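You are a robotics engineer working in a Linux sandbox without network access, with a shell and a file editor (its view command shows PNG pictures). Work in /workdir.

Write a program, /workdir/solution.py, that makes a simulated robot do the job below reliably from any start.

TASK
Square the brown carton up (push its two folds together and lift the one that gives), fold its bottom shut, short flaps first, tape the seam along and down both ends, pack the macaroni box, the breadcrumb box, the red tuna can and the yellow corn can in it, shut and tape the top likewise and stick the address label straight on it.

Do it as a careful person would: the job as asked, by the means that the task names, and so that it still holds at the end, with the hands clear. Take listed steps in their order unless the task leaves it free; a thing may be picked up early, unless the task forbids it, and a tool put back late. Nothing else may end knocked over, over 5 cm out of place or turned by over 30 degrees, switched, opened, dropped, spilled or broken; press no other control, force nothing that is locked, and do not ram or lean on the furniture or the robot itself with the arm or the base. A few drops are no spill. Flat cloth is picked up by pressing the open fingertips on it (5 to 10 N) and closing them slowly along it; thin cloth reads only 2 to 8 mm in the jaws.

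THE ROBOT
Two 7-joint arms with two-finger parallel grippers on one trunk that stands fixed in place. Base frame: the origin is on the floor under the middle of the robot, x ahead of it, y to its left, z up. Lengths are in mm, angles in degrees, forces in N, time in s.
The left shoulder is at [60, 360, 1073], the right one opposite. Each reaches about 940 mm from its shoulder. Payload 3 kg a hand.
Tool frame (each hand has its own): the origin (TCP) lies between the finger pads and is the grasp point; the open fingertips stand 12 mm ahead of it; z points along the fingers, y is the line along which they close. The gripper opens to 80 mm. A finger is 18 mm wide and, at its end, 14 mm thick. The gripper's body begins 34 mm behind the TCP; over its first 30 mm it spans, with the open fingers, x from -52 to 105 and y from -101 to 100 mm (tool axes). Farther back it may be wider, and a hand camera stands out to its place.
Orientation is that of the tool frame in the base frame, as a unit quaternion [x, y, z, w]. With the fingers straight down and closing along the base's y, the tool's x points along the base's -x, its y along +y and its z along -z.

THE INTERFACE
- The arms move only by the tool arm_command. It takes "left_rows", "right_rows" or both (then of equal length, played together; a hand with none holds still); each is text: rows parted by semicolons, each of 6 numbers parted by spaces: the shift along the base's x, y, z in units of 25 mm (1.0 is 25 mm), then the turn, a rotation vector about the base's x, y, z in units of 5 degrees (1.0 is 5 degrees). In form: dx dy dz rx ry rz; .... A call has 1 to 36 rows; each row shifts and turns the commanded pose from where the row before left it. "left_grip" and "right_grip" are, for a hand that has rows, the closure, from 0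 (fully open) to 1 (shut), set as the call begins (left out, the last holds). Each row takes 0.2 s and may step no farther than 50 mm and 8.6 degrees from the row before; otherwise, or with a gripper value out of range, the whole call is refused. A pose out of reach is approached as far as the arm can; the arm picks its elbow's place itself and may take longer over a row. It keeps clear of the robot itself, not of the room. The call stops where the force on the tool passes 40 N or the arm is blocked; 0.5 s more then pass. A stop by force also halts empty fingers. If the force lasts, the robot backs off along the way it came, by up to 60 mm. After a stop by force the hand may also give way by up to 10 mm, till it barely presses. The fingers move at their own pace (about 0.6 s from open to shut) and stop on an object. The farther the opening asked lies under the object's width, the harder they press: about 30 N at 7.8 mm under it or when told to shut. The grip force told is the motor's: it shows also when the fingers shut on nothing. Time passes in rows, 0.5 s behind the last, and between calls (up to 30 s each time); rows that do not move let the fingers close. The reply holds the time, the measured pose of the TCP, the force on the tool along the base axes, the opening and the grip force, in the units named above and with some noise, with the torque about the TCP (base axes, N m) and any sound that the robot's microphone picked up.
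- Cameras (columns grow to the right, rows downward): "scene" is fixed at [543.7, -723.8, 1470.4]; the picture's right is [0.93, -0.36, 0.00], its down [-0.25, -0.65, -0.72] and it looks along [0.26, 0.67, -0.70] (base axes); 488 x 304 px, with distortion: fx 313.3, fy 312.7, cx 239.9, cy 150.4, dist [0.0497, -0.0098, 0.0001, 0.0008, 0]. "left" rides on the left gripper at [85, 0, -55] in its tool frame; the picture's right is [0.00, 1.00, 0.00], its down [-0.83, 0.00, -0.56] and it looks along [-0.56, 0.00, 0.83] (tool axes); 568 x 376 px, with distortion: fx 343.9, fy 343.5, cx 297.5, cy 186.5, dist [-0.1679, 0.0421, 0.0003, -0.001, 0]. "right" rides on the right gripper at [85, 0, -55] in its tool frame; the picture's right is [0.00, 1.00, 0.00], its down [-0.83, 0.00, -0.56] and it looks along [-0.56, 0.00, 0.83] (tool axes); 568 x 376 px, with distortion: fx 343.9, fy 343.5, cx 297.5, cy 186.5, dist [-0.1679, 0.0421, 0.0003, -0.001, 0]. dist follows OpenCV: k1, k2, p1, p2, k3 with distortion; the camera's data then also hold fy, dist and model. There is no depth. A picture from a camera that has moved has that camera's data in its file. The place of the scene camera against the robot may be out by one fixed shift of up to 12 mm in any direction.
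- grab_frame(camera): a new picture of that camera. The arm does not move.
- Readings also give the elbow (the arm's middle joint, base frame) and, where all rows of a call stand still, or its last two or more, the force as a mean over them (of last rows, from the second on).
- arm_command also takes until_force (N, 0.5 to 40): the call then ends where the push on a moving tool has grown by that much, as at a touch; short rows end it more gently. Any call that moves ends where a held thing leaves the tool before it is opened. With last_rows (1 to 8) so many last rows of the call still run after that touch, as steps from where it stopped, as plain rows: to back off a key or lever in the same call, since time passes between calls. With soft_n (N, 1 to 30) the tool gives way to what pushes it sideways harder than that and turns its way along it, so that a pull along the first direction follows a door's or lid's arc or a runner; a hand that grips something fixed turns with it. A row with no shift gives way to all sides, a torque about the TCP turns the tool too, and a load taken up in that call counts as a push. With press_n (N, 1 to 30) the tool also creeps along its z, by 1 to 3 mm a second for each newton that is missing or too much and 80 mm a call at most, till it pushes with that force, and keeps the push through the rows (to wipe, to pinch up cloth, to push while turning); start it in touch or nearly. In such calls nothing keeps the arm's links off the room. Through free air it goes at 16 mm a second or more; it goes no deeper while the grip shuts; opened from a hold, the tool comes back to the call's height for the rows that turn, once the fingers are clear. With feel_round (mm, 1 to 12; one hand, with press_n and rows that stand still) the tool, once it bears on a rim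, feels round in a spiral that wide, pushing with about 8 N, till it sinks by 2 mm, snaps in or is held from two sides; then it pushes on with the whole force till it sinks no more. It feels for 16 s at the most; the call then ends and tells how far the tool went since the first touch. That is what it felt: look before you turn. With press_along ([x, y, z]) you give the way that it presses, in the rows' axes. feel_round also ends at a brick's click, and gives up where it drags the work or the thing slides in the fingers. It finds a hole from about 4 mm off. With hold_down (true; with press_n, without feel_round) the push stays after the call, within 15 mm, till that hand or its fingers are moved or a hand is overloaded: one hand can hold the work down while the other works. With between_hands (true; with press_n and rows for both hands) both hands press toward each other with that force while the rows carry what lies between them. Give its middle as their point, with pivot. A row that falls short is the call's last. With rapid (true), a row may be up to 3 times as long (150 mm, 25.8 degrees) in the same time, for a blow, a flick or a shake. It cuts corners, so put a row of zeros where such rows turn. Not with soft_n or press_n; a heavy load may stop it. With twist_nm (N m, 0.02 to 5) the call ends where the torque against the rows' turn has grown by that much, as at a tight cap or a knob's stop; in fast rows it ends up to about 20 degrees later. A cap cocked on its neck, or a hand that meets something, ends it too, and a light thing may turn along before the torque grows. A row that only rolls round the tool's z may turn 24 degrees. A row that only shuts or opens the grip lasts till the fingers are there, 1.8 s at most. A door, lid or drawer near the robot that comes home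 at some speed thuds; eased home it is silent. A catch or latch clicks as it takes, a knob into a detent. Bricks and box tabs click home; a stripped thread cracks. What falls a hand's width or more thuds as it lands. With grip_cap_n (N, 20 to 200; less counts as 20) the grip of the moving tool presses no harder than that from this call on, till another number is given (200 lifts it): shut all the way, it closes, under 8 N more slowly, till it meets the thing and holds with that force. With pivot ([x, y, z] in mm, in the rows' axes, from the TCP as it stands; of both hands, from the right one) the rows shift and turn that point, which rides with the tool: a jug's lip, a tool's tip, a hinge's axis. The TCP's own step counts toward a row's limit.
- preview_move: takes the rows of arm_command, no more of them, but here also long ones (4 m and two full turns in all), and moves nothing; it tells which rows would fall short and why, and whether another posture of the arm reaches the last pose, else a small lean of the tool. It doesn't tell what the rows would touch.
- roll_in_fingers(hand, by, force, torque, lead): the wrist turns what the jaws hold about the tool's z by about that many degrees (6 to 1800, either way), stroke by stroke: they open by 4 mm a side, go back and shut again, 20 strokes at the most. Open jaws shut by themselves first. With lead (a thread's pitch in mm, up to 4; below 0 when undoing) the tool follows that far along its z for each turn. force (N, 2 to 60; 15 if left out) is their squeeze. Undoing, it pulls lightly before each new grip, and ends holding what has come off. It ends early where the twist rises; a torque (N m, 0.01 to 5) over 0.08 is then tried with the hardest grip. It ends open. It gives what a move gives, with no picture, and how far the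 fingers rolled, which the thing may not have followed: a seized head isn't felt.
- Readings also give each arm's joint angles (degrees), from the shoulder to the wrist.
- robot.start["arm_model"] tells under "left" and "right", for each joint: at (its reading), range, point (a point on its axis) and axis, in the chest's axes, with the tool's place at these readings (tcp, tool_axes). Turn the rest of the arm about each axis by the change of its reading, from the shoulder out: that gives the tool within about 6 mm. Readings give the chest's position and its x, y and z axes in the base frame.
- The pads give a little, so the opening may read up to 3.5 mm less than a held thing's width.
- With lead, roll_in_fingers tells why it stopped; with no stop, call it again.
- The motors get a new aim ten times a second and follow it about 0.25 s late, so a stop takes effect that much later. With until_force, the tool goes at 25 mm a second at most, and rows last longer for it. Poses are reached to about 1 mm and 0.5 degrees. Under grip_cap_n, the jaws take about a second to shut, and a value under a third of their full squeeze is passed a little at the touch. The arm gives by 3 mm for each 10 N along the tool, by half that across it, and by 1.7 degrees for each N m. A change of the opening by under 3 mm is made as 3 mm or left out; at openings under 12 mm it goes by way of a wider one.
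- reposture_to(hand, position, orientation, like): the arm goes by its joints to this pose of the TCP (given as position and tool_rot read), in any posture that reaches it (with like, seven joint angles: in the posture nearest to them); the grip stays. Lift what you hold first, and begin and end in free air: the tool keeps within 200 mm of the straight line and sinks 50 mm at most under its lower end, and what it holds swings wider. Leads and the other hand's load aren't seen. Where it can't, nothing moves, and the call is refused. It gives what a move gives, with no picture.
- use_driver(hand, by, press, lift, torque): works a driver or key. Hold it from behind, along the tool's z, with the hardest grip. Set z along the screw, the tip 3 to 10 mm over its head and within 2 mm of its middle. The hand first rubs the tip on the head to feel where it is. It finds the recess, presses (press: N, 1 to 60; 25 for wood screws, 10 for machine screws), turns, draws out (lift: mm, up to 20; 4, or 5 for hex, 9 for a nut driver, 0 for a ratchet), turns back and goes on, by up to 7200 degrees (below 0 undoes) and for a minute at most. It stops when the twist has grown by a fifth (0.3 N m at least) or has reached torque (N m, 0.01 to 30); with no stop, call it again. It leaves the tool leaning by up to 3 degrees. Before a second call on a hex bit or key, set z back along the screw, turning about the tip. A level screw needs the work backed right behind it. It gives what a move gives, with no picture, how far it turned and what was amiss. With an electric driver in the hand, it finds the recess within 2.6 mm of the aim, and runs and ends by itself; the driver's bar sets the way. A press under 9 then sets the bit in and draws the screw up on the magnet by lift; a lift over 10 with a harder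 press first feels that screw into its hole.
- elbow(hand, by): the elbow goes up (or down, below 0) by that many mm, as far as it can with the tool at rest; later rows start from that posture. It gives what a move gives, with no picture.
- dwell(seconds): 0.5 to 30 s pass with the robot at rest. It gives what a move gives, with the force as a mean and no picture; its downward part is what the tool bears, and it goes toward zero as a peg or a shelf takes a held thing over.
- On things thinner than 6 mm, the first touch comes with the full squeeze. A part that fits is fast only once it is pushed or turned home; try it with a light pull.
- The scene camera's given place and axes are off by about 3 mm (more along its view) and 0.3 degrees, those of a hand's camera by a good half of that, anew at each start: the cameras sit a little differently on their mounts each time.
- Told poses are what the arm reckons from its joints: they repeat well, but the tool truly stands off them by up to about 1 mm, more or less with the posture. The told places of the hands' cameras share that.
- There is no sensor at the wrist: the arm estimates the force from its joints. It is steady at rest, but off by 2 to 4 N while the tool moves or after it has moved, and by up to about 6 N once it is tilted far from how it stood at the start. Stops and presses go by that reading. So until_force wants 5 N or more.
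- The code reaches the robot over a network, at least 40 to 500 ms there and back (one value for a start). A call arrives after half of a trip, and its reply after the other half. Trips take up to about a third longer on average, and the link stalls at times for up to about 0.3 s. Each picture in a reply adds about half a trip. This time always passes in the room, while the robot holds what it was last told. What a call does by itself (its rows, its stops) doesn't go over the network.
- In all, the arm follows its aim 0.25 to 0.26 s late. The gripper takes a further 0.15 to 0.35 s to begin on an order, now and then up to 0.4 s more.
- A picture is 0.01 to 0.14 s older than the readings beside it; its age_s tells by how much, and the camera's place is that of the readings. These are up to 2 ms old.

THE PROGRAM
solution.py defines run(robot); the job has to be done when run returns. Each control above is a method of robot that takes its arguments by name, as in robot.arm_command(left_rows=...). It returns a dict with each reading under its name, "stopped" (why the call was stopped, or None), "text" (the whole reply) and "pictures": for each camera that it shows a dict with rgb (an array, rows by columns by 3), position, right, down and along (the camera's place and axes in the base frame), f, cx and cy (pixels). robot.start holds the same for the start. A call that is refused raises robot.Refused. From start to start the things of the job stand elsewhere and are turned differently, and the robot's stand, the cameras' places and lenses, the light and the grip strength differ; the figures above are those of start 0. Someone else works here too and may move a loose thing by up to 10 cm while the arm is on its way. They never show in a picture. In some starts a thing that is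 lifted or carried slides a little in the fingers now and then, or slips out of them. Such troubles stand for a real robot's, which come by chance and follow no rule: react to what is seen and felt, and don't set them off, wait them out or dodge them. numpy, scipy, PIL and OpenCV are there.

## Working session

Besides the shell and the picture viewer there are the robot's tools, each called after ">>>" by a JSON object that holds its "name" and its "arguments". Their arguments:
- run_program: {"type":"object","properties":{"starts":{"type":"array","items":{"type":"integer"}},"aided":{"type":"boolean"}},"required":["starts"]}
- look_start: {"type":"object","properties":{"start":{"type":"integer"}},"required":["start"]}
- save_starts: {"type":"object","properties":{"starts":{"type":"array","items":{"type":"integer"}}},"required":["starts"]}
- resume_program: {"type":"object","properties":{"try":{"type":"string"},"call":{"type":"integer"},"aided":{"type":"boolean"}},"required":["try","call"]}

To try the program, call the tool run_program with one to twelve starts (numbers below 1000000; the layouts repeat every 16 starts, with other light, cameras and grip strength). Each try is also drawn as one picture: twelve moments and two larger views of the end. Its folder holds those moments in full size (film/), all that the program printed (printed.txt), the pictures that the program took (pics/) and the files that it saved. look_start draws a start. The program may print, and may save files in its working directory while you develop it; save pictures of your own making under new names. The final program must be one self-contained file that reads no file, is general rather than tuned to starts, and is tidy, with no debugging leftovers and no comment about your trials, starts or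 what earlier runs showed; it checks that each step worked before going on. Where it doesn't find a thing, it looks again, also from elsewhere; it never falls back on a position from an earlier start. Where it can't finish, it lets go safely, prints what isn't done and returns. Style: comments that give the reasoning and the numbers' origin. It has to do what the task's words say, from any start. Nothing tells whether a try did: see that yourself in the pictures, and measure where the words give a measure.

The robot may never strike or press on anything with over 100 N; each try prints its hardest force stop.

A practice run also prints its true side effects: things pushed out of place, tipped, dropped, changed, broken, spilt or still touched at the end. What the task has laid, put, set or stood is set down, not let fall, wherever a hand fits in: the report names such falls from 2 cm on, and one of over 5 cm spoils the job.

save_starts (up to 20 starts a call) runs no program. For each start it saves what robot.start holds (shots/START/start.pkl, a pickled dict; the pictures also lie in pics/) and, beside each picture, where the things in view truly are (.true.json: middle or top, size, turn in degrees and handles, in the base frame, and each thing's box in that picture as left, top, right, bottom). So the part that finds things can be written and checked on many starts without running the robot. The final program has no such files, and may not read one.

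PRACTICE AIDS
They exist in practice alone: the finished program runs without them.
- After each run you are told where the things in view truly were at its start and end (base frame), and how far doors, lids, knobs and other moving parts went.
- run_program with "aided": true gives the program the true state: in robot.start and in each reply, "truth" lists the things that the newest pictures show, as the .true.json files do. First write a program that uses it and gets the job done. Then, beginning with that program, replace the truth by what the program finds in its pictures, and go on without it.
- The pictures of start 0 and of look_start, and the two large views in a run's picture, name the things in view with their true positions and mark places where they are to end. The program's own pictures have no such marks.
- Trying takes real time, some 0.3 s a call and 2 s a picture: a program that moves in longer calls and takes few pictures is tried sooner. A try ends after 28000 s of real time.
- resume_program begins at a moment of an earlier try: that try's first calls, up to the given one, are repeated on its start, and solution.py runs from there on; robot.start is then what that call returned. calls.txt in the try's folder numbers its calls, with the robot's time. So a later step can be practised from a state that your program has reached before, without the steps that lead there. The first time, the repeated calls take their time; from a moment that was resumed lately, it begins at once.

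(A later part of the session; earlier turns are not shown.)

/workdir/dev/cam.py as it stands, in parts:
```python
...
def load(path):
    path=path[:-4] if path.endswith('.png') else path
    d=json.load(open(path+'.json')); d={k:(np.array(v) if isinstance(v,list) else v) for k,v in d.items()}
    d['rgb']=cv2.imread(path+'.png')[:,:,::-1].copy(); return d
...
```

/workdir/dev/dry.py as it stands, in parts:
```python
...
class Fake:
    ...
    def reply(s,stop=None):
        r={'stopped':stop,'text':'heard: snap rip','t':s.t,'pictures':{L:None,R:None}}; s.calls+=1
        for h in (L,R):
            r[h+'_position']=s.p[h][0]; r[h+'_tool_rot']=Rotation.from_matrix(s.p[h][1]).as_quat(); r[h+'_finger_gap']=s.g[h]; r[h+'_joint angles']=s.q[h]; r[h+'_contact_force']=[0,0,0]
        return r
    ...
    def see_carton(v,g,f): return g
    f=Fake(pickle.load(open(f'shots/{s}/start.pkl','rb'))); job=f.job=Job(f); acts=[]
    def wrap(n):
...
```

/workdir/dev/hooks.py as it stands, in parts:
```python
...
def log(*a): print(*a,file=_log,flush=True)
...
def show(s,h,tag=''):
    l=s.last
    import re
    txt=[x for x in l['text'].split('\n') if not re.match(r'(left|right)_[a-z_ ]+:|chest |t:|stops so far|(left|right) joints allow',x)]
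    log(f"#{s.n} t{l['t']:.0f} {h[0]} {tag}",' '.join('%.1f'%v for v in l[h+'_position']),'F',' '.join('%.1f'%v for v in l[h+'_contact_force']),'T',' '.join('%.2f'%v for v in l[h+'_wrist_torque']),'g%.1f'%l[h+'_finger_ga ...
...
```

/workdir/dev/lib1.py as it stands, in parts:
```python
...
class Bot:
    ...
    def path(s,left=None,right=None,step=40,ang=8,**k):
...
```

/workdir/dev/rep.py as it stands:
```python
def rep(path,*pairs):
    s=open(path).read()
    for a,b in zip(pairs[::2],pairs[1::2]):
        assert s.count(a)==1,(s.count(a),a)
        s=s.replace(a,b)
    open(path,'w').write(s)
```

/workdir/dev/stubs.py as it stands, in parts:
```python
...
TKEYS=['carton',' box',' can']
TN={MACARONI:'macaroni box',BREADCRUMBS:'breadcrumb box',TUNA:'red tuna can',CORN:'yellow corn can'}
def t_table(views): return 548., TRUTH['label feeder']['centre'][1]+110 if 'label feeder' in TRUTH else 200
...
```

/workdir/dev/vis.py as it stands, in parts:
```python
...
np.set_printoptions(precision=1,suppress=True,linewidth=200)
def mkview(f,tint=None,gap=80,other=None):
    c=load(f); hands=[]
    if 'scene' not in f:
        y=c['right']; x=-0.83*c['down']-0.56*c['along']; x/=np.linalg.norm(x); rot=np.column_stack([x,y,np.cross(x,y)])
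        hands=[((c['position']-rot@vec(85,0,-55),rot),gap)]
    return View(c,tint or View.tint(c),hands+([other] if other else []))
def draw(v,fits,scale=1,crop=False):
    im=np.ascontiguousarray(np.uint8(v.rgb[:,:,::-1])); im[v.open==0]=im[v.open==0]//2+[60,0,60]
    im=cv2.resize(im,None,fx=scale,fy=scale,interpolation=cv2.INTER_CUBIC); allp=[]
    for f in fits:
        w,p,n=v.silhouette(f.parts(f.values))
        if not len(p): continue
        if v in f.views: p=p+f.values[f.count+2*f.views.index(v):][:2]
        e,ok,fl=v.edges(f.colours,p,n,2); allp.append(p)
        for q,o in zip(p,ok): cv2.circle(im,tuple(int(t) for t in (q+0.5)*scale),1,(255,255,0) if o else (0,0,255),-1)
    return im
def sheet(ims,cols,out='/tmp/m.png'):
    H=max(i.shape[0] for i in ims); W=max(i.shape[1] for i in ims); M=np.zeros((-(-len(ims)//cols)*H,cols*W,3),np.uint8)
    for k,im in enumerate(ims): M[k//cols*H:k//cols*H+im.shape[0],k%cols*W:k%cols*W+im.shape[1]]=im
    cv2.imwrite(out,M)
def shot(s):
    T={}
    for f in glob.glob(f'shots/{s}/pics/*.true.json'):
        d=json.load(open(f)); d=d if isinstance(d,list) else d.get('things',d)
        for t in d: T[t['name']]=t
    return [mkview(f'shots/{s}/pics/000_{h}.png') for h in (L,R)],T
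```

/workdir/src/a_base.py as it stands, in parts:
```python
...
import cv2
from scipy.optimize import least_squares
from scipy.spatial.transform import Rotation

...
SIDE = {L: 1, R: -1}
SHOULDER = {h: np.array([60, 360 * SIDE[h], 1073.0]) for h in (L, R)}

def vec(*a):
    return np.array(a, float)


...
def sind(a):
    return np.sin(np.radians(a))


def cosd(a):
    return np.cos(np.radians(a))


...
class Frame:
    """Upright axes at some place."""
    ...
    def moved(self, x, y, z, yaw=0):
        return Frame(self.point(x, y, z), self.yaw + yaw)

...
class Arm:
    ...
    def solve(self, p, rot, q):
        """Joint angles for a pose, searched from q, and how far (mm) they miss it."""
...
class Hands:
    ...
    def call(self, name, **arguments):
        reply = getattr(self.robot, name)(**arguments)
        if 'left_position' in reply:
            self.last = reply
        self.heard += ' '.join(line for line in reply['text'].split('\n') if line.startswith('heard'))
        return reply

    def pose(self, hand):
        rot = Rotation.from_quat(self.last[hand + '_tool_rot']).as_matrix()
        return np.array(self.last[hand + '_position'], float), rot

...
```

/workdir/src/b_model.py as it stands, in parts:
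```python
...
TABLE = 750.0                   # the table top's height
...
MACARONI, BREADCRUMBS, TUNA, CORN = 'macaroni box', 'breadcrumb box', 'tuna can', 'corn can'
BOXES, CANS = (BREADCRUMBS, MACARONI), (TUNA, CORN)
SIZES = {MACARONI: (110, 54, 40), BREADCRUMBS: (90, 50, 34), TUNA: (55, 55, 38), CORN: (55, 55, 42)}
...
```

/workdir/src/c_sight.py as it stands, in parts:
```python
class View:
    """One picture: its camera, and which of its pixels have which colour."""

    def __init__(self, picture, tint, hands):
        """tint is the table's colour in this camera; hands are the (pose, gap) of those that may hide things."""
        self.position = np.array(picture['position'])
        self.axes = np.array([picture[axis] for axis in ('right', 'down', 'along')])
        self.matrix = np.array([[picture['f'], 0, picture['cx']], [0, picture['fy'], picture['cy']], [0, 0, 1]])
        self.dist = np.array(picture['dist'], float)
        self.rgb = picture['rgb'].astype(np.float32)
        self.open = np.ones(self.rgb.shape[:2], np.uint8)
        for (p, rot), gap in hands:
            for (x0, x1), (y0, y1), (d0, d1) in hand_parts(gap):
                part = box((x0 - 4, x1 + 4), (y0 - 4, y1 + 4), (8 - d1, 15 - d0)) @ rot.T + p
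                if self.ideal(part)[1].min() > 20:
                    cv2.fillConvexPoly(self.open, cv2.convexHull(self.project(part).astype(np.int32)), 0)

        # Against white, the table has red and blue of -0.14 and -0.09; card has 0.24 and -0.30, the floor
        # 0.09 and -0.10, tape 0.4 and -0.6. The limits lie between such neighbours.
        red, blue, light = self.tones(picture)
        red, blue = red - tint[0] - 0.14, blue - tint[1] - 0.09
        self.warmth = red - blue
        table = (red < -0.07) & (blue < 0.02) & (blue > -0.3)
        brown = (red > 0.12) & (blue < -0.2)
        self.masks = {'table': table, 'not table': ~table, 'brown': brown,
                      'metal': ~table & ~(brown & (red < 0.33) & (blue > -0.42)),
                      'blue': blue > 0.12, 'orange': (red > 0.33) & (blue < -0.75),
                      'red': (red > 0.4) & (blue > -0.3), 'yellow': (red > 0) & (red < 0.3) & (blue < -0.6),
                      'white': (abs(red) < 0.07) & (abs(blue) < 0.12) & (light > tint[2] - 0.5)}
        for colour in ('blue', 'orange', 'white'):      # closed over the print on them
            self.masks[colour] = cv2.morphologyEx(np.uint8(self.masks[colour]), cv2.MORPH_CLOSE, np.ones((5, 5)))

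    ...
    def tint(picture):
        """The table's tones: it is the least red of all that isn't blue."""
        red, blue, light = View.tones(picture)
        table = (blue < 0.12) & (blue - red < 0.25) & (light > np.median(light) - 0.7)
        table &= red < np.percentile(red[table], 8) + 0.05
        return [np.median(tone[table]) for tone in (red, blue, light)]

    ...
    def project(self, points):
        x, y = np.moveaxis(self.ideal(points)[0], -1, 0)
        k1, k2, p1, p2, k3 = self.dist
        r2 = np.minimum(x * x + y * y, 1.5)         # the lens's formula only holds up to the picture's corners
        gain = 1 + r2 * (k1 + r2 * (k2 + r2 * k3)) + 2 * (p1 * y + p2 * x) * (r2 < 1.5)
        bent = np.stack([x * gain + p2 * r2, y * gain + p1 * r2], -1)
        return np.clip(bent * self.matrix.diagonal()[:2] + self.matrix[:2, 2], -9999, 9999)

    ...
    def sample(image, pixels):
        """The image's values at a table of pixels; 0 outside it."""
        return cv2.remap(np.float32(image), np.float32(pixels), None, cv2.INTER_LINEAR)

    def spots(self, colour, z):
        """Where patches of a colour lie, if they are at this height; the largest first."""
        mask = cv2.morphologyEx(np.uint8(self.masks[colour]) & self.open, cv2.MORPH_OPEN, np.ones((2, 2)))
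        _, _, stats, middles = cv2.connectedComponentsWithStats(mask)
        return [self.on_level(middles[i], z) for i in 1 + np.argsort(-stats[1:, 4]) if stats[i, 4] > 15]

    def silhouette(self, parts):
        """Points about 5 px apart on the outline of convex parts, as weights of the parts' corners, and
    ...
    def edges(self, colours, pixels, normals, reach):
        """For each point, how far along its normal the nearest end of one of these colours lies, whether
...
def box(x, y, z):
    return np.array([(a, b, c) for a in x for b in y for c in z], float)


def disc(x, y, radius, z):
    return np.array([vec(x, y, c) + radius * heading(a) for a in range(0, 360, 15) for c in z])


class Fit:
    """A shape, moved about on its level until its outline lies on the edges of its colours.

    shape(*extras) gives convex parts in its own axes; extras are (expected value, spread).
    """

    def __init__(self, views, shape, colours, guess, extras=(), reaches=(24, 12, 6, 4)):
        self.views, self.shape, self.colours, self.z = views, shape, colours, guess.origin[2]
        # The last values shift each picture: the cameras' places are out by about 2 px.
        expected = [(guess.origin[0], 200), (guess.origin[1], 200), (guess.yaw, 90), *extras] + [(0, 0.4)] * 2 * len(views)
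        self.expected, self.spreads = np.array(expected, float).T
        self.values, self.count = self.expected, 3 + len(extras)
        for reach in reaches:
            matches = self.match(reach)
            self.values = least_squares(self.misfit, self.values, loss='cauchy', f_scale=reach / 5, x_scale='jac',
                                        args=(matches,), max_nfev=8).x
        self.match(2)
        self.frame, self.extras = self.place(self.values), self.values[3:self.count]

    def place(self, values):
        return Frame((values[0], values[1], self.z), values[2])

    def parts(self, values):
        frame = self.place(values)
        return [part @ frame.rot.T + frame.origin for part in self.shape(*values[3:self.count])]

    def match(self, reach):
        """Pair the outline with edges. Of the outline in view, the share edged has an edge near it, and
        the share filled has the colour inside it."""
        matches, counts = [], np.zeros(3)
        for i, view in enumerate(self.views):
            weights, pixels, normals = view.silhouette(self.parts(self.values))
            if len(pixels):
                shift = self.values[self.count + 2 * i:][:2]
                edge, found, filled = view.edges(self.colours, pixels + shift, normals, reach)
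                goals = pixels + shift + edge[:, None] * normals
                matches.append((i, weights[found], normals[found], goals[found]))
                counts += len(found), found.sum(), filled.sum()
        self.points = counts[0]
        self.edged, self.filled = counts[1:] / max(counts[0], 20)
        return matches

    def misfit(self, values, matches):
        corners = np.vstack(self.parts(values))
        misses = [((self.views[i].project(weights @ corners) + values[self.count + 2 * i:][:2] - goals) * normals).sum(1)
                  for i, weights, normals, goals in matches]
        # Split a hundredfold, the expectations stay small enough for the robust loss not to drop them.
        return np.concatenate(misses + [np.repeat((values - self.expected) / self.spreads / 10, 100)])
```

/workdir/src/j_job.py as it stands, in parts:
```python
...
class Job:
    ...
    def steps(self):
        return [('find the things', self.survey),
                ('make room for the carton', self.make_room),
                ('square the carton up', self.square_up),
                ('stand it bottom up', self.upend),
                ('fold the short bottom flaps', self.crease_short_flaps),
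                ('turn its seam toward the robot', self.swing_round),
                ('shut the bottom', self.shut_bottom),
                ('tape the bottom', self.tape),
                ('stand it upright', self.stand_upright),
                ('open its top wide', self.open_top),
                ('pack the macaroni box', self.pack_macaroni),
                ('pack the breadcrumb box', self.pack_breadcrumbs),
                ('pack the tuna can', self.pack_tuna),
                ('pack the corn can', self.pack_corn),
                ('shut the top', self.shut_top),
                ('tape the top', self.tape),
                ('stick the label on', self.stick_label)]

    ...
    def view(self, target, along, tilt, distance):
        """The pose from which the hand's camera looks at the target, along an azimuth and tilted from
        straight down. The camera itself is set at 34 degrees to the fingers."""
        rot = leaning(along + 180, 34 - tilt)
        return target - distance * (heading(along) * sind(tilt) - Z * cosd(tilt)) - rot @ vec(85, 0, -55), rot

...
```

View /tmp/m.png

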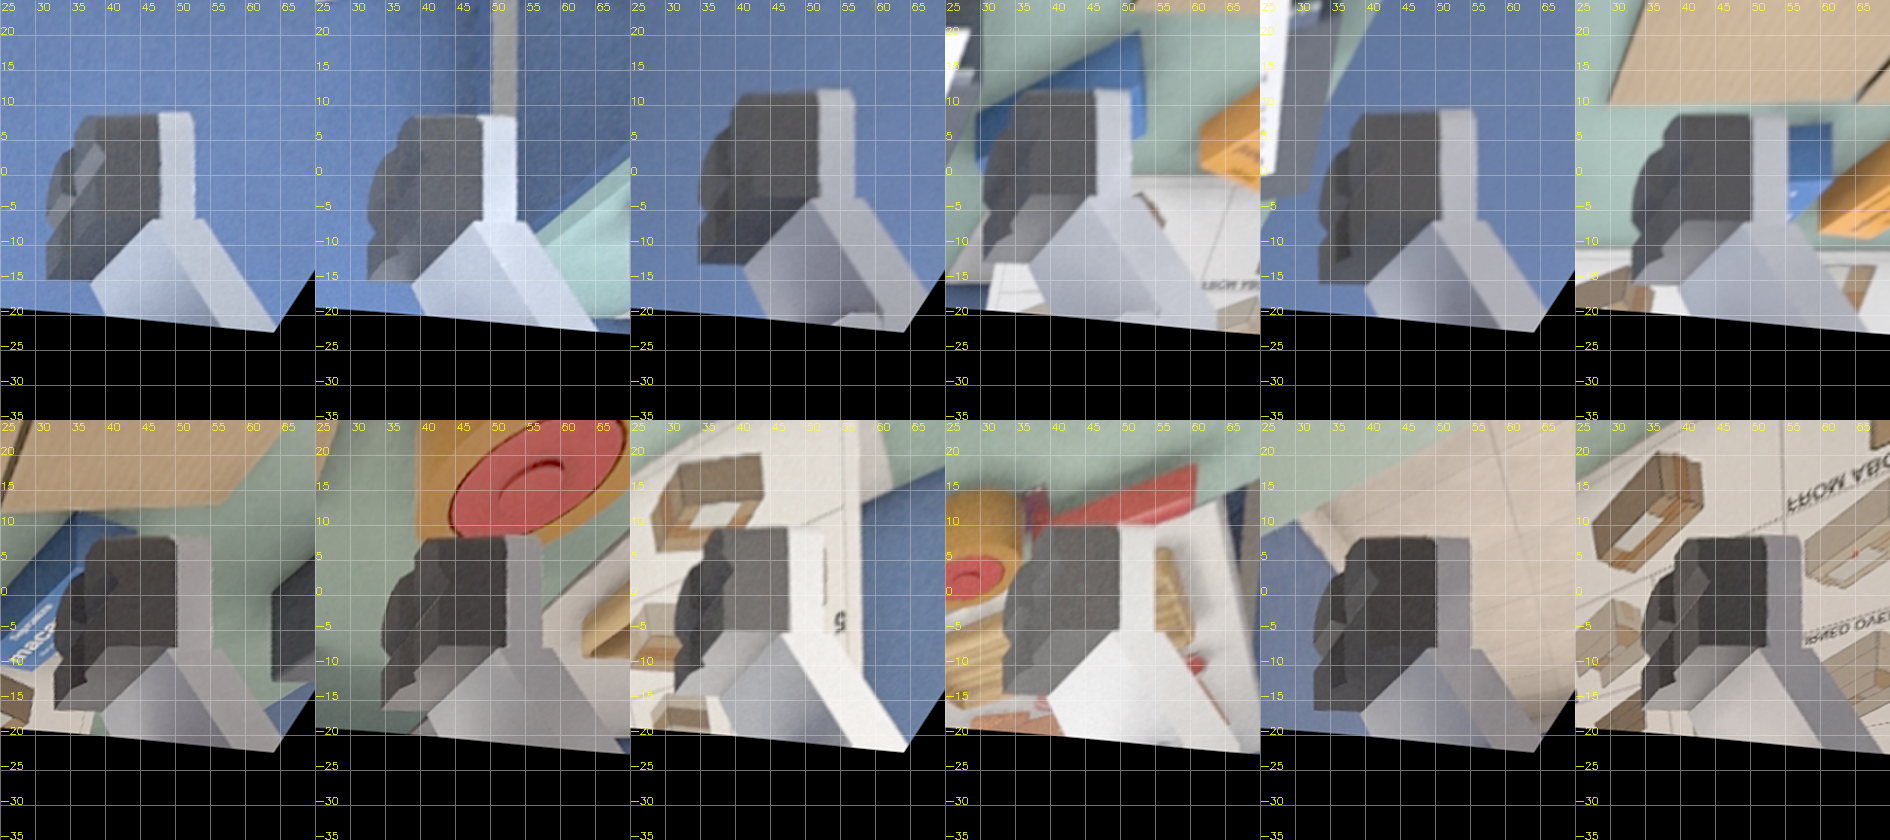

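```bash
cd /workdir && python3 - <<'EOF'
import sys; sys.path.insert(0,'dev')
from rep import rep
s=open('src/c_sight.py').read()
s=s[:s.index('class Fit:')]+'''class Fit:
    """A shape, moved about on its level until its outline lies on the edges of its colours.

    shape(*extras) gives convex parts in its own axes; extras are (expected value, spread).
    """

    def __init__(self, views, shape, colours, guess, extras=(), reaches=(24, 12, 6, 4)):
        self.views, self.shape, self.colours, self.z = views, shape, colours, guess.origin[2]
        expected, spreads = np.array([(guess.origin[0], 30), (guess.origin[1], 30), (guess.yaw, 20), *extras]).T
        self.values = expected
        for reach in reaches:
            matches = self.match(reach)
            for _ in range(3):
                # Gauss-Newton steps, in which far-off matches count for little.
                misses = self.misses(self.values, matches)
                slopes = np.array([self.misses(self.values + step, matches) - misses
                                   for step in 0.1 * np.eye(len(expected))]) / 0.1
                weighted = slopes / (1 + (4 * misses / reach) ** 2)
                self.values = self.values - np.linalg.solve(weighted @ slopes.T + np.diag(spreads ** -2),
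                                                            weighted @ misses + (self.values - expected) / spreads ** 2)
        self.match(2)
        self.frame, self.extras = self.place(self.values), self.values[3:]

    def place(self, values):
        return Frame((values[0], values[1], self.z), values[2])

    def parts(self, values):
        frame = self.place(values)
        return [part @ frame.rot.T + frame.origin for part in self.shape(*values[3:])]

    def match(self, reach):
        """Pair the outline with edges. Of the outline in view, the share edged has an edge near it, and
        the share filled has the colour inside it."""
        matches, counts = [], np.zeros(3)
        for view in self.views:
            weights, pixels, normals = view.silhouette(self.parts(self.values))
            if len(pixels):
                edge, found, filled = view.edges(self.colours, pixels, normals, reach)
                matches.append((view, weights[found], normals[found], (pixels + edge[:, None] * normals)[found]))
                counts += len(found), found.sum(), filled.sum()
        self.points = counts[0]
        self.edged, self.filled = counts[1:] / max(counts[0], 20)
        return matches

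    def misses(self, values, matches):
        corners = np.vstack(self.parts(values))
        return np.concatenate([[]] + [((view.project(weights @ corners) - goals) * normals).sum(1)
                                      for view, weights, normals, goals in matches])
'''
open('src/c_sight.py','w').write(s)
rep('src/a_base.py','from scipy.optimize import least_squares\n','')
rep('dev/vis.py','        if v in f.views: p=p+f.values[f.count+2*f.views.index(v):][:2]\n','')
EOF
cat > /tmp/t3.py <<'EOF'
exec(open('/workdir/dev/vis.py').read())
def tool(v):
    y=v.axes[0]; x=-0.8288*v.axes[1]-0.5595*v.axes[2]; x/=np.linalg.norm(x); rot=np.column_stack([x,y,np.cross(x,y)]); return v.position-rot@vec(85,0,-55),rot
def fingers(v,pose):
    out=[]
    for side in (1,-1):
        def patch(ys,zs):
            P=np.stack(np.broadcast_arrays(9,side*ys[:,None],zs),-1)@pose[1].T+pose[0]
            return np.log(v.sample(v.rgb,v.project(P))+10)
        ys=np.arange(43,57,0.1); g=patch(ys,np.arange(-1,4,0.3)).mean((1,2)); y=ys[3+np.argmax(np.convolve(g,[1,1,1,0,-1,-1,-1],'valid'))]
        zs=np.arange(3,16,0.1); g=patch(y+np.arange(-6,4,0.3),zs); d=np.linalg.norm(g[:,6:]-g[:,:-6],axis=2); z=zs[3+np.argmax(np.median(d,0))]
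        out+=[y,z]
    return np.array(out)
TN={MACARONI:'macaroni box',BREADCRUMBS:'breadcrumb box',TUNA:'red tuna can',CORN:'yellow corn can'}
A=[];E=[[],[]]
for s in range(16):
    views,T=shot(s); st=pickle.load(open(f'shots/{s}/start.pkl','rb'))
    for h,v in zip((L,R),views):
        pose=(np.array(st[h+'_position']),Rotation.from_quat(st[h+'_tool_rot']).as_matrix()); m=fingers(v,pose); A.append(m); o=[]
        k=49.5/((m[0]+m[2])/2); cam=vec(85,0,-55); seen=vec(9,(m[0]-m[2])/2,(m[1]+m[3])/2)
        off=vec(9,0,9.5)-k*(seen-cam)-cam
        for j,pos in enumerate((v.position.copy(),v.position+pose[1]@off)):
            v.position=pos; e=[]
            for n in SIZES:
                if TN[n] not in T: continue
                t=T[TN[n]]; l,w,hh=SIZES[n]; tr=Frame(vec(*t['centre'])-Z*hh/2,t['yaw'])
                f=Fit([v],(lambda:[disc(0,0,27.5,(0,hh))]) if n in CANS else (lambda:[box((-l/2,l/2),(-w/2,w/2),(0,hh))]),{MACARONI:['blue','not table'],BREADCRUMBS:['orange','not table']}.get(n,['metal']),tr,reaches=(8,6,4))
                if f.points>25 and f.edged>.8: e.append((f.frame.origin-tr.origin)[:2]); E[j].append(e[-1])
            o.append(' '.join('%.1f,%.1f'%tuple(x) for x in e))
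        print(s,h[0],m,off,' => '.join(o))
print(np.mean(A,0),np.std(A,0))
for e in E: print(np.mean(e,0),np.std(e,0),abs(np.array(e)).max(0))
EOF
python3 /tmp/t3.py
```

```text
0 l [50.4 10.4 47.7 10.7] [ 0.7 -1.4 -1.7] -1.1,0.5 => -0.1,-1.1
0 r [49.8  9.8 46.8  9.6] [ 1.9 -1.5 -1.8] -2.7,-1.4 -2.8,-0.5 -0.6,-2.9 => -2.1,-2.2 -2.2,-2.2 -0.7,-2.7
1 l [49.9  8.8 47.7  9. ] [ 1.1 -1.1 -0.3] 0.4,2.1 -0.1,2.0 => -0.7,1.2 -0.8,1.1
1 r [52.6  8.5 45.2  9. ] [ 0.9 -3.7 -0. ] 5.5,1.8 => 5.5,-1.1
2 l [47.9  9.  49.5  9.5] [ 1.2  0.8 -0.8] 0.1,1.3 0.3,-0.5 => -0.9,1.6 -0.4,-0.1
2 r [48.7 10.2 49.  10.2] [ 1.   0.2 -1.6] -0.4,-2.4 -6.0,-0.8 => -0.3,-0.8 -5.0,-0.2
3 l [49.4  9.1 48.7  9.4] [ 0.7 -0.4 -0.3] -6.2,2.8 -0.6,0.3 1.0,0.1 => -6.5,1.9 -1.1,0.0 0.5,-0.3
3 r [48.1 12.2 50.5 12.1] [ 0.3  1.2 -2.9] -6.2,-3.3 -6.6,-2.6 => -3.4,-1.1 -3.4,-1.5
4 l [48.1  9.  49.1  9. ] [ 1.4  0.5 -0.7]  => 
4 r [48.6 11.6 48.8 11.3] [ 1.2  0.1 -3. ] -3.7,-3.7 1.6,-2.8 -2.2,-5.0 => -0.1,-2.4 4.5,-3.2 -0.5,-2.5
5 l [52.2 11.6 46.3 12.4] [ 0.4 -3.  -2.8] -5.5,7.7 -1.4,5.0 0.3,3.8 => -2.8,2.5 0.1,1.1 1.1,0.3
5 r [50.9  8.3 49.9  8.1] [-1.4 -0.5  2.4] -0.0,0.7 -0.9,3.4 => -2.0,-0.2 -2.0,0.3
6 l [50.5  8.9 49.9  9. ] [-1.1 -0.3  1.4] -0.8,0.8 -1.3,0.7 -2.2,-0.5 => -1.2,2.1 -1.1,1.0 -1.4,-0.9
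6 r [49.9 10.3 48.5 10.6] [ 0.5 -0.7 -1.3] -10.7,-1.5 -8.9,-0.6 => -9.0,-1.9 -7.1,-0.2
7 l [50.4 10.  47.1  9.9] [ 1.2 -1.7 -1.4] -0.8,3.1 0.2,1.5 1.2,1.0 => -0.1,-0.4 -0.7,-1.6 0.5,-1.3
7 r [50.7 12.  47.3 12.5] [ 0.8 -1.7 -3.4] -1.7,-0.3 => 3.6,-2.3 1.0,1.5
8 l [50.4  8.2 49.4  7.8] [-0.6 -0.5  2. ] 5.2,-2.6 0.2,-0.6 3.6,0.6 => 3.9,-0.2 -0.3,-0.7 1.5,0.2
8 r [50.4  9.7 48.5  9.5] [ 0.1 -1.  -0.2] -0.8,-0.9 0.4,-0.4 => -0.6,-1.8 0.6,-1.3
9 l [50.7 11.9 49.  11.9] [-0.5 -0.8 -1.9]  => 
9 r [51.5 10.8 50.6 13.3] [-2.3 -0.4 -0.5] -1.1,0.0 => 1.4,-0.3
10 l [47.6  8.2 52.   8.8] [-0.5  2.2  1.4] -0.4,-1.7 1.1,-2.9 => -0.9,1.1 0.7,-0.2
10 r [47.7  8.3 49.5  8.5] [ 1.4  0.9 -0.1] 0.4,-1.1 -0.2,-1.4 => -0.5,-0.6 -1.4,-0.3
11 l [48.1  9.3 49.6  9.6] [ 1.   0.8 -0.8] -2.7,-0.9 -4.1,1.4 -0.4,-0.4 -0.2,-1.8 => -2.9,-0.9 -3.8,1.1 -1.9,0.1 -1.0,-1.0
11 r [50.2  9.1 52.8  9.3] [-3.   1.2  2.8] 1.7,-1.3 => 0.3,-0.4
12 l [47.1 11.2 50.4 11.7] [ 1.2  1.7 -3. ] -5.3,3.1 -1.8,1.6 -1.1,-1.2 => -3.7,1.8 -1.8,1.5 -1.2,-0.2
12 r [49.  12.8 50.1 13.4] [-0.1  0.5 -3.5] -3.9,-2.2 => -8.2,1.2 -0.5,1.2
13 l [48.6  8.6 50.5  9.3] [-0.1  0.9  0.6] 1.1,-3.9 0.7,-3.9 -0.3,-1.6 -0.9,-2.4 => 0.6,-2.3 1.1,-2.7 -0.2,-0.6 -1.2,-1.0
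13 r [51.2  9.1 50.9  9.2] [-2.3 -0.1  2.3] 0.4,-2.0 -0.5,-0.0 => 0.0,-2.8 -0.0,-2.5
14 l [48.4  8.5 50.7  8.7] [-0.1  1.1  1. ]  => 
14 r [51.9  7.5 45.7  7.4] [ 1.1 -3.1  1.2] 5.8,2.5 5.5,0.8 2.0,3.1 => 2.7,-1.0 2.5,-1.8 0.1,-1.1
15 l [48.1 12.2 49.3 12.6] [ 1.2  0.6 -4. ] -3.3,2.2 -2.7,0.4 => -1.2,0.7 -0.2,0.1
15 r [50.   9.7 49.2  9.9] [-0.2 -0.4 -0.2] -3.8,0.5 -0.7,-0.0 => -3.3,0.2 0.0,-0.1
[49.7  9.8 49.1 10.1] [1.4 1.4 1.7 1.6]
[-1.1 -0.1] [3.1 2.3] [10.7  7.7]
[-0.9 -0.4] [2.6 1.4] [9.  3.2]
```

```bash
cd /workdir && python3 - <<'EOF'
import sys; sys.path.insert(0,'dev')
from rep import rep
rep('src/c_sight.py','''    def __init__(self, picture, tint, hands):
        """tint is the table's colour in this camera; hands are the (pose, gap) of those that may hide things."""''','''    def __init__(self, picture, tint, hands):
        """tint is the table's tones in this camera; hands are the (pose, gap) of those that may hide things."""''',
'''box((x0 - 4, x1 + 4), (y0 - 4, y1 + 4), (8 - d1, 15 - d0))''','''box((x0 - 2, x1 + 2), (y0 - 3, y1 + 3), (6 - d1, 13 - d0))''',
'''    def spots(self''','''    def finger(self, pose, side, gap):
        """Where an open finger's dark pad seems to meet its light back, and where its tip seems to end: y
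        and z on the face that it turns to the camera, as if the fingers stood 80 mm apart."""
        def steepest(ys, zs):
            points = np.stack(np.broadcast_arrays(9, side * (ys[:, None] + gap / 2 - 40), zs), -1)
            return np.log(self.sample(self.rgb, self.project(points @ pose[1].T + pose[0])) + 10)

        ys, zs = np.arange(43, 57, 0.1), np.arange(3, 16, 0.1)
        light = steepest(ys, np.arange(-1, 4, 0.3)).mean((1, 2))
        y = ys[3 + np.argmax(light[6:] - light[:-6])]
        colours = steepest(y + np.arange(-6, 4, 0.3), zs)
        return y, zs[3 + np.argmax(np.median(np.linalg.norm(colours[:, 6:] - colours[:, :-6], axis=2), 0))]

    def spots(self''')
s=open('src/c_sight.py').read().replace('steepest(','patch(')
s+='''

class Eyes:
    """The hands' cameras. Each sits up to 4 mm off its told place, which its own fingers show."""

    def __init__(self):
        self.tints, self.fingers = {}, {L: [], R: []}

    def view(self, reply, camera):
        """The View for a picture in one of the robot's replies."""
        picture = reply['pictures'][camera]
        hands = {h: ((np.array(reply[h + '_position']), Rotation.from_quat(reply[h + '_tool_rot']).as_matrix()),
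                     reply[h + '_finger_gap']) for h in (L, R)}
        if camera not in self.tints:
            self.tints[camera] = View.tint(picture)
        view = View(picture, self.tints[camera], hands.values())
        if camera in hands:
            pose, gap = hands[camera]
            if gap > 78:
                self.fingers[camera].append([view.finger(pose, side, gap) for side in (1, -1)])
            (left, _), (right, _) = np.median(self.fingers[camera], 0)
            seen = vec(9, (left - right) / 2, np.median(np.array(self.fingers[camera])[..., 1]))
            # With the camera in its told place, the pads end at y = 49.4 and z = 9.9.
            view.position += pose[1] @ (vec(9, 0, 9.9) - CAMERA - 2 * 49.4 / (left + right) * (seen - CAMERA))
        return view
'''
open('src/c_sight.py','w').write(s)
rep('src/a_base.py',"SHOULDER = {","CAMERA = np.array([85, 0, -55.0])       # in the tool's axes\nSHOULDER = {")
rep('src/j_job.py','rot @ vec(85, 0, -55)','rot @ CAMERA')
s=open('dev/vis.py').read()
a=s.index('def mkview'); b=s.index('def draw')
s=s[:a]+'''def mkview(f,eyes,gap=80):
    c=load(f); h=f[:-4].split('_')[-1] if f.endswith('png') else f.split('_')[-1]; r={'pictures':{h:c}}
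    for k in (L,R): r[k+'_position']=[0,0,3000]; r[k+'_tool_rot']=[0,1,0,0]; r[k+'_finger_gap']=gap
    if h!='scene':
        y=c['right']; x=-0.8288*c['down']-0.5595*c['along']; x/=np.linalg.norm(x); rot=np.column_stack([x,y,np.cross(x,y)])
        r[h+'_position']=c['position']-rot@CAMERA; r[h+'_tool_rot']=Rotation.from_matrix(rot).as_quat()
    return eyes.view(r,h)
'''+s[b:]
s=s.replace("return [mkview(f'shots/{s}/pics/000_{h}.png') for h in (L,R)],T","e=Eyes(); return [mkview(f'shots/{s}/pics/000_{h}.png',e) for h in (L,R)],T")
open('dev/vis.py','w').write(s)
EOF
cat > /tmp/t4.py <<'EOF'
exec(open('/workdir/dev/vis.py').read())
F=[];G=[];LB=[];ims=[]
sets=[shot(s) for s in range(16)]
for s in (11,2,6,15):
    e=Eyes(); [mkview(f'runs/029_start{s}/pics/000_{h}.png',e) for h in (L,R)]
    sets.append(([mkview(f'runs/029_start{s}/pics/{n}.png',e) for n in ('002_left','003_right')],sets[s][1]))
e=Eyes(); [mkview(f'runs/031_start11/pics/{n}.png',e) for n in ('116_left','117_right','188_left','189_right')]
sets.append(([mkview(f'runs/031_start11/pics/{n}.png',e) for n in ('145_right','325_left')],{k:v for k,v in sets[11][1].items() if 'carton' not in k}))
sets[17][1]['red tape gun']={'handles':[[776-89*cosd(14),-485-89*sind(14),779]],'yaw':14} if 0 else sets[17][1].get('red tape gun')
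for i,(views,T) in enumerate(sets):
    fits=[]
    if 'brown carton' in T:
        t=T['brown carton']; tr=Frame((t['centre'][0],t['centre'][1],TABLE),t['yaw']+90).moved(0,-75,0)
        f=Fit(views,lambda a,b,c:[box((-50.5,50.5),(-a,a),(2,10)),box((-c,c),(-b,b),(2,10))],['brown'],tr,[(185,5),(182,5),(125.5,5)],reaches=(8,6,4))
        F.append([*(tr.rot.T@(f.frame.origin-tr.origin))[:2],f.frame.yaw-tr.yaw,*f.extras,100*f.edged]); fits.append(f)
    if T.get('red tape gun'):
        t=T['red tape gun']; tr=Frame(t['handles'][0],t['yaw'])
        f=Fit(views,lambda a,w,hz,x,y,r,z:[box((-a,a),(-w,w),(-hz,hz)),disc(x,y,r,(z,z+1))],['red'],tr,[(62,5),(11,5),(14,5),(131,5),(26,5),(37,5),(29,2)],reaches=(8,6,4))
        G.append([*(tr.rot.T@(f.frame.origin-tr.origin))[:2],f.frame.yaw-tr.yaw,*f.extras,100*f.edged,f.points]); fits.append(f)
    if 'address label' in T:
        t=T['address label']; tr=Frame(t['centre'],t['yaw']+90).moved(-57,0,0)
        f=Fit(views,lambda a,b:[box((0,a),(-b,b),(0,0.1))],['white'],tr,[(114,5),(38,5)],reaches=(8,6,4))
        LB.append([*(tr.rot.T@(f.frame.origin-tr.origin))[:2],f.frame.yaw-tr.yaw,*f.extras,100*f.edged,f.points]); fits.append(f)
    if i in (16,20): ims+=[draw(v,fits,1.5) for v in views]
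print('flat',np.median(F,0),np.std(F,0)); print(np.array(G)); print(np.median(G,0)); print('label',np.median(LB,0),np.std(LB,0),LB[-1])
sheet(ims,2)
EOF
python3 /tmp/t4.py
```

```text
flat [  0.1  -1.    1.  184.2 182.4 125.1  96.1] [1.2 1.  0.6 0.6 0.7 0.5 4.4]
[[  3.8  -0.4  -0.2  62.1   9.3  14.7 131.3  28.   39.   28.8  82.2  45. ]
 [  3.2   1.6   0.2  63.5   8.9  15.3 121.1  29.   37.3  27.4  97.2 106. ]
 [  2.7   1.7  -0.6  61.9   9.3  14.8 131.   26.   37.   29.  100.   47. ]
 [  5.4   0.1  -0.4  63.9   8.9  15.1 131.   26.   37.   29.   94.4  71. ]
 [  4.7   2.1  -0.2  63.8   9.   15.  121.   29.3  37.   27.   95.5 110. ]
 [  4.3  -0.9  -0.5  63.7   9.4  14.9 120.   28.4  37.3  27.3  97.3 110. ]
 [  5.3   1.5   0.2  63.6   9.1  16.  121.1  27.3  37.8  27.9  98.1 106. ]
 [  4.3   1.   -0.   62.9  10.3  18.5 121.7  26.4  37.3  27.7 100.  150. ]]
[  4.3   1.2  -0.2  63.5   9.2  15.1 121.4  27.6  37.3  27.8  97.2 106. ]
label [ -1.6   0.   -0.3 115.6  38.4  96.2  59. ] [ 1.   0.8  0.4  1.1  0.5 26.3 21.1] [np.float64(-1.273781000172903), np.float64(-0.08393949412769075), np.float64(-0.2571518418387045), np.float64(114.86432465629306), np.float64(38.20828982440401), np.float64(97.8021978021978), np.float64(91.0)]
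```

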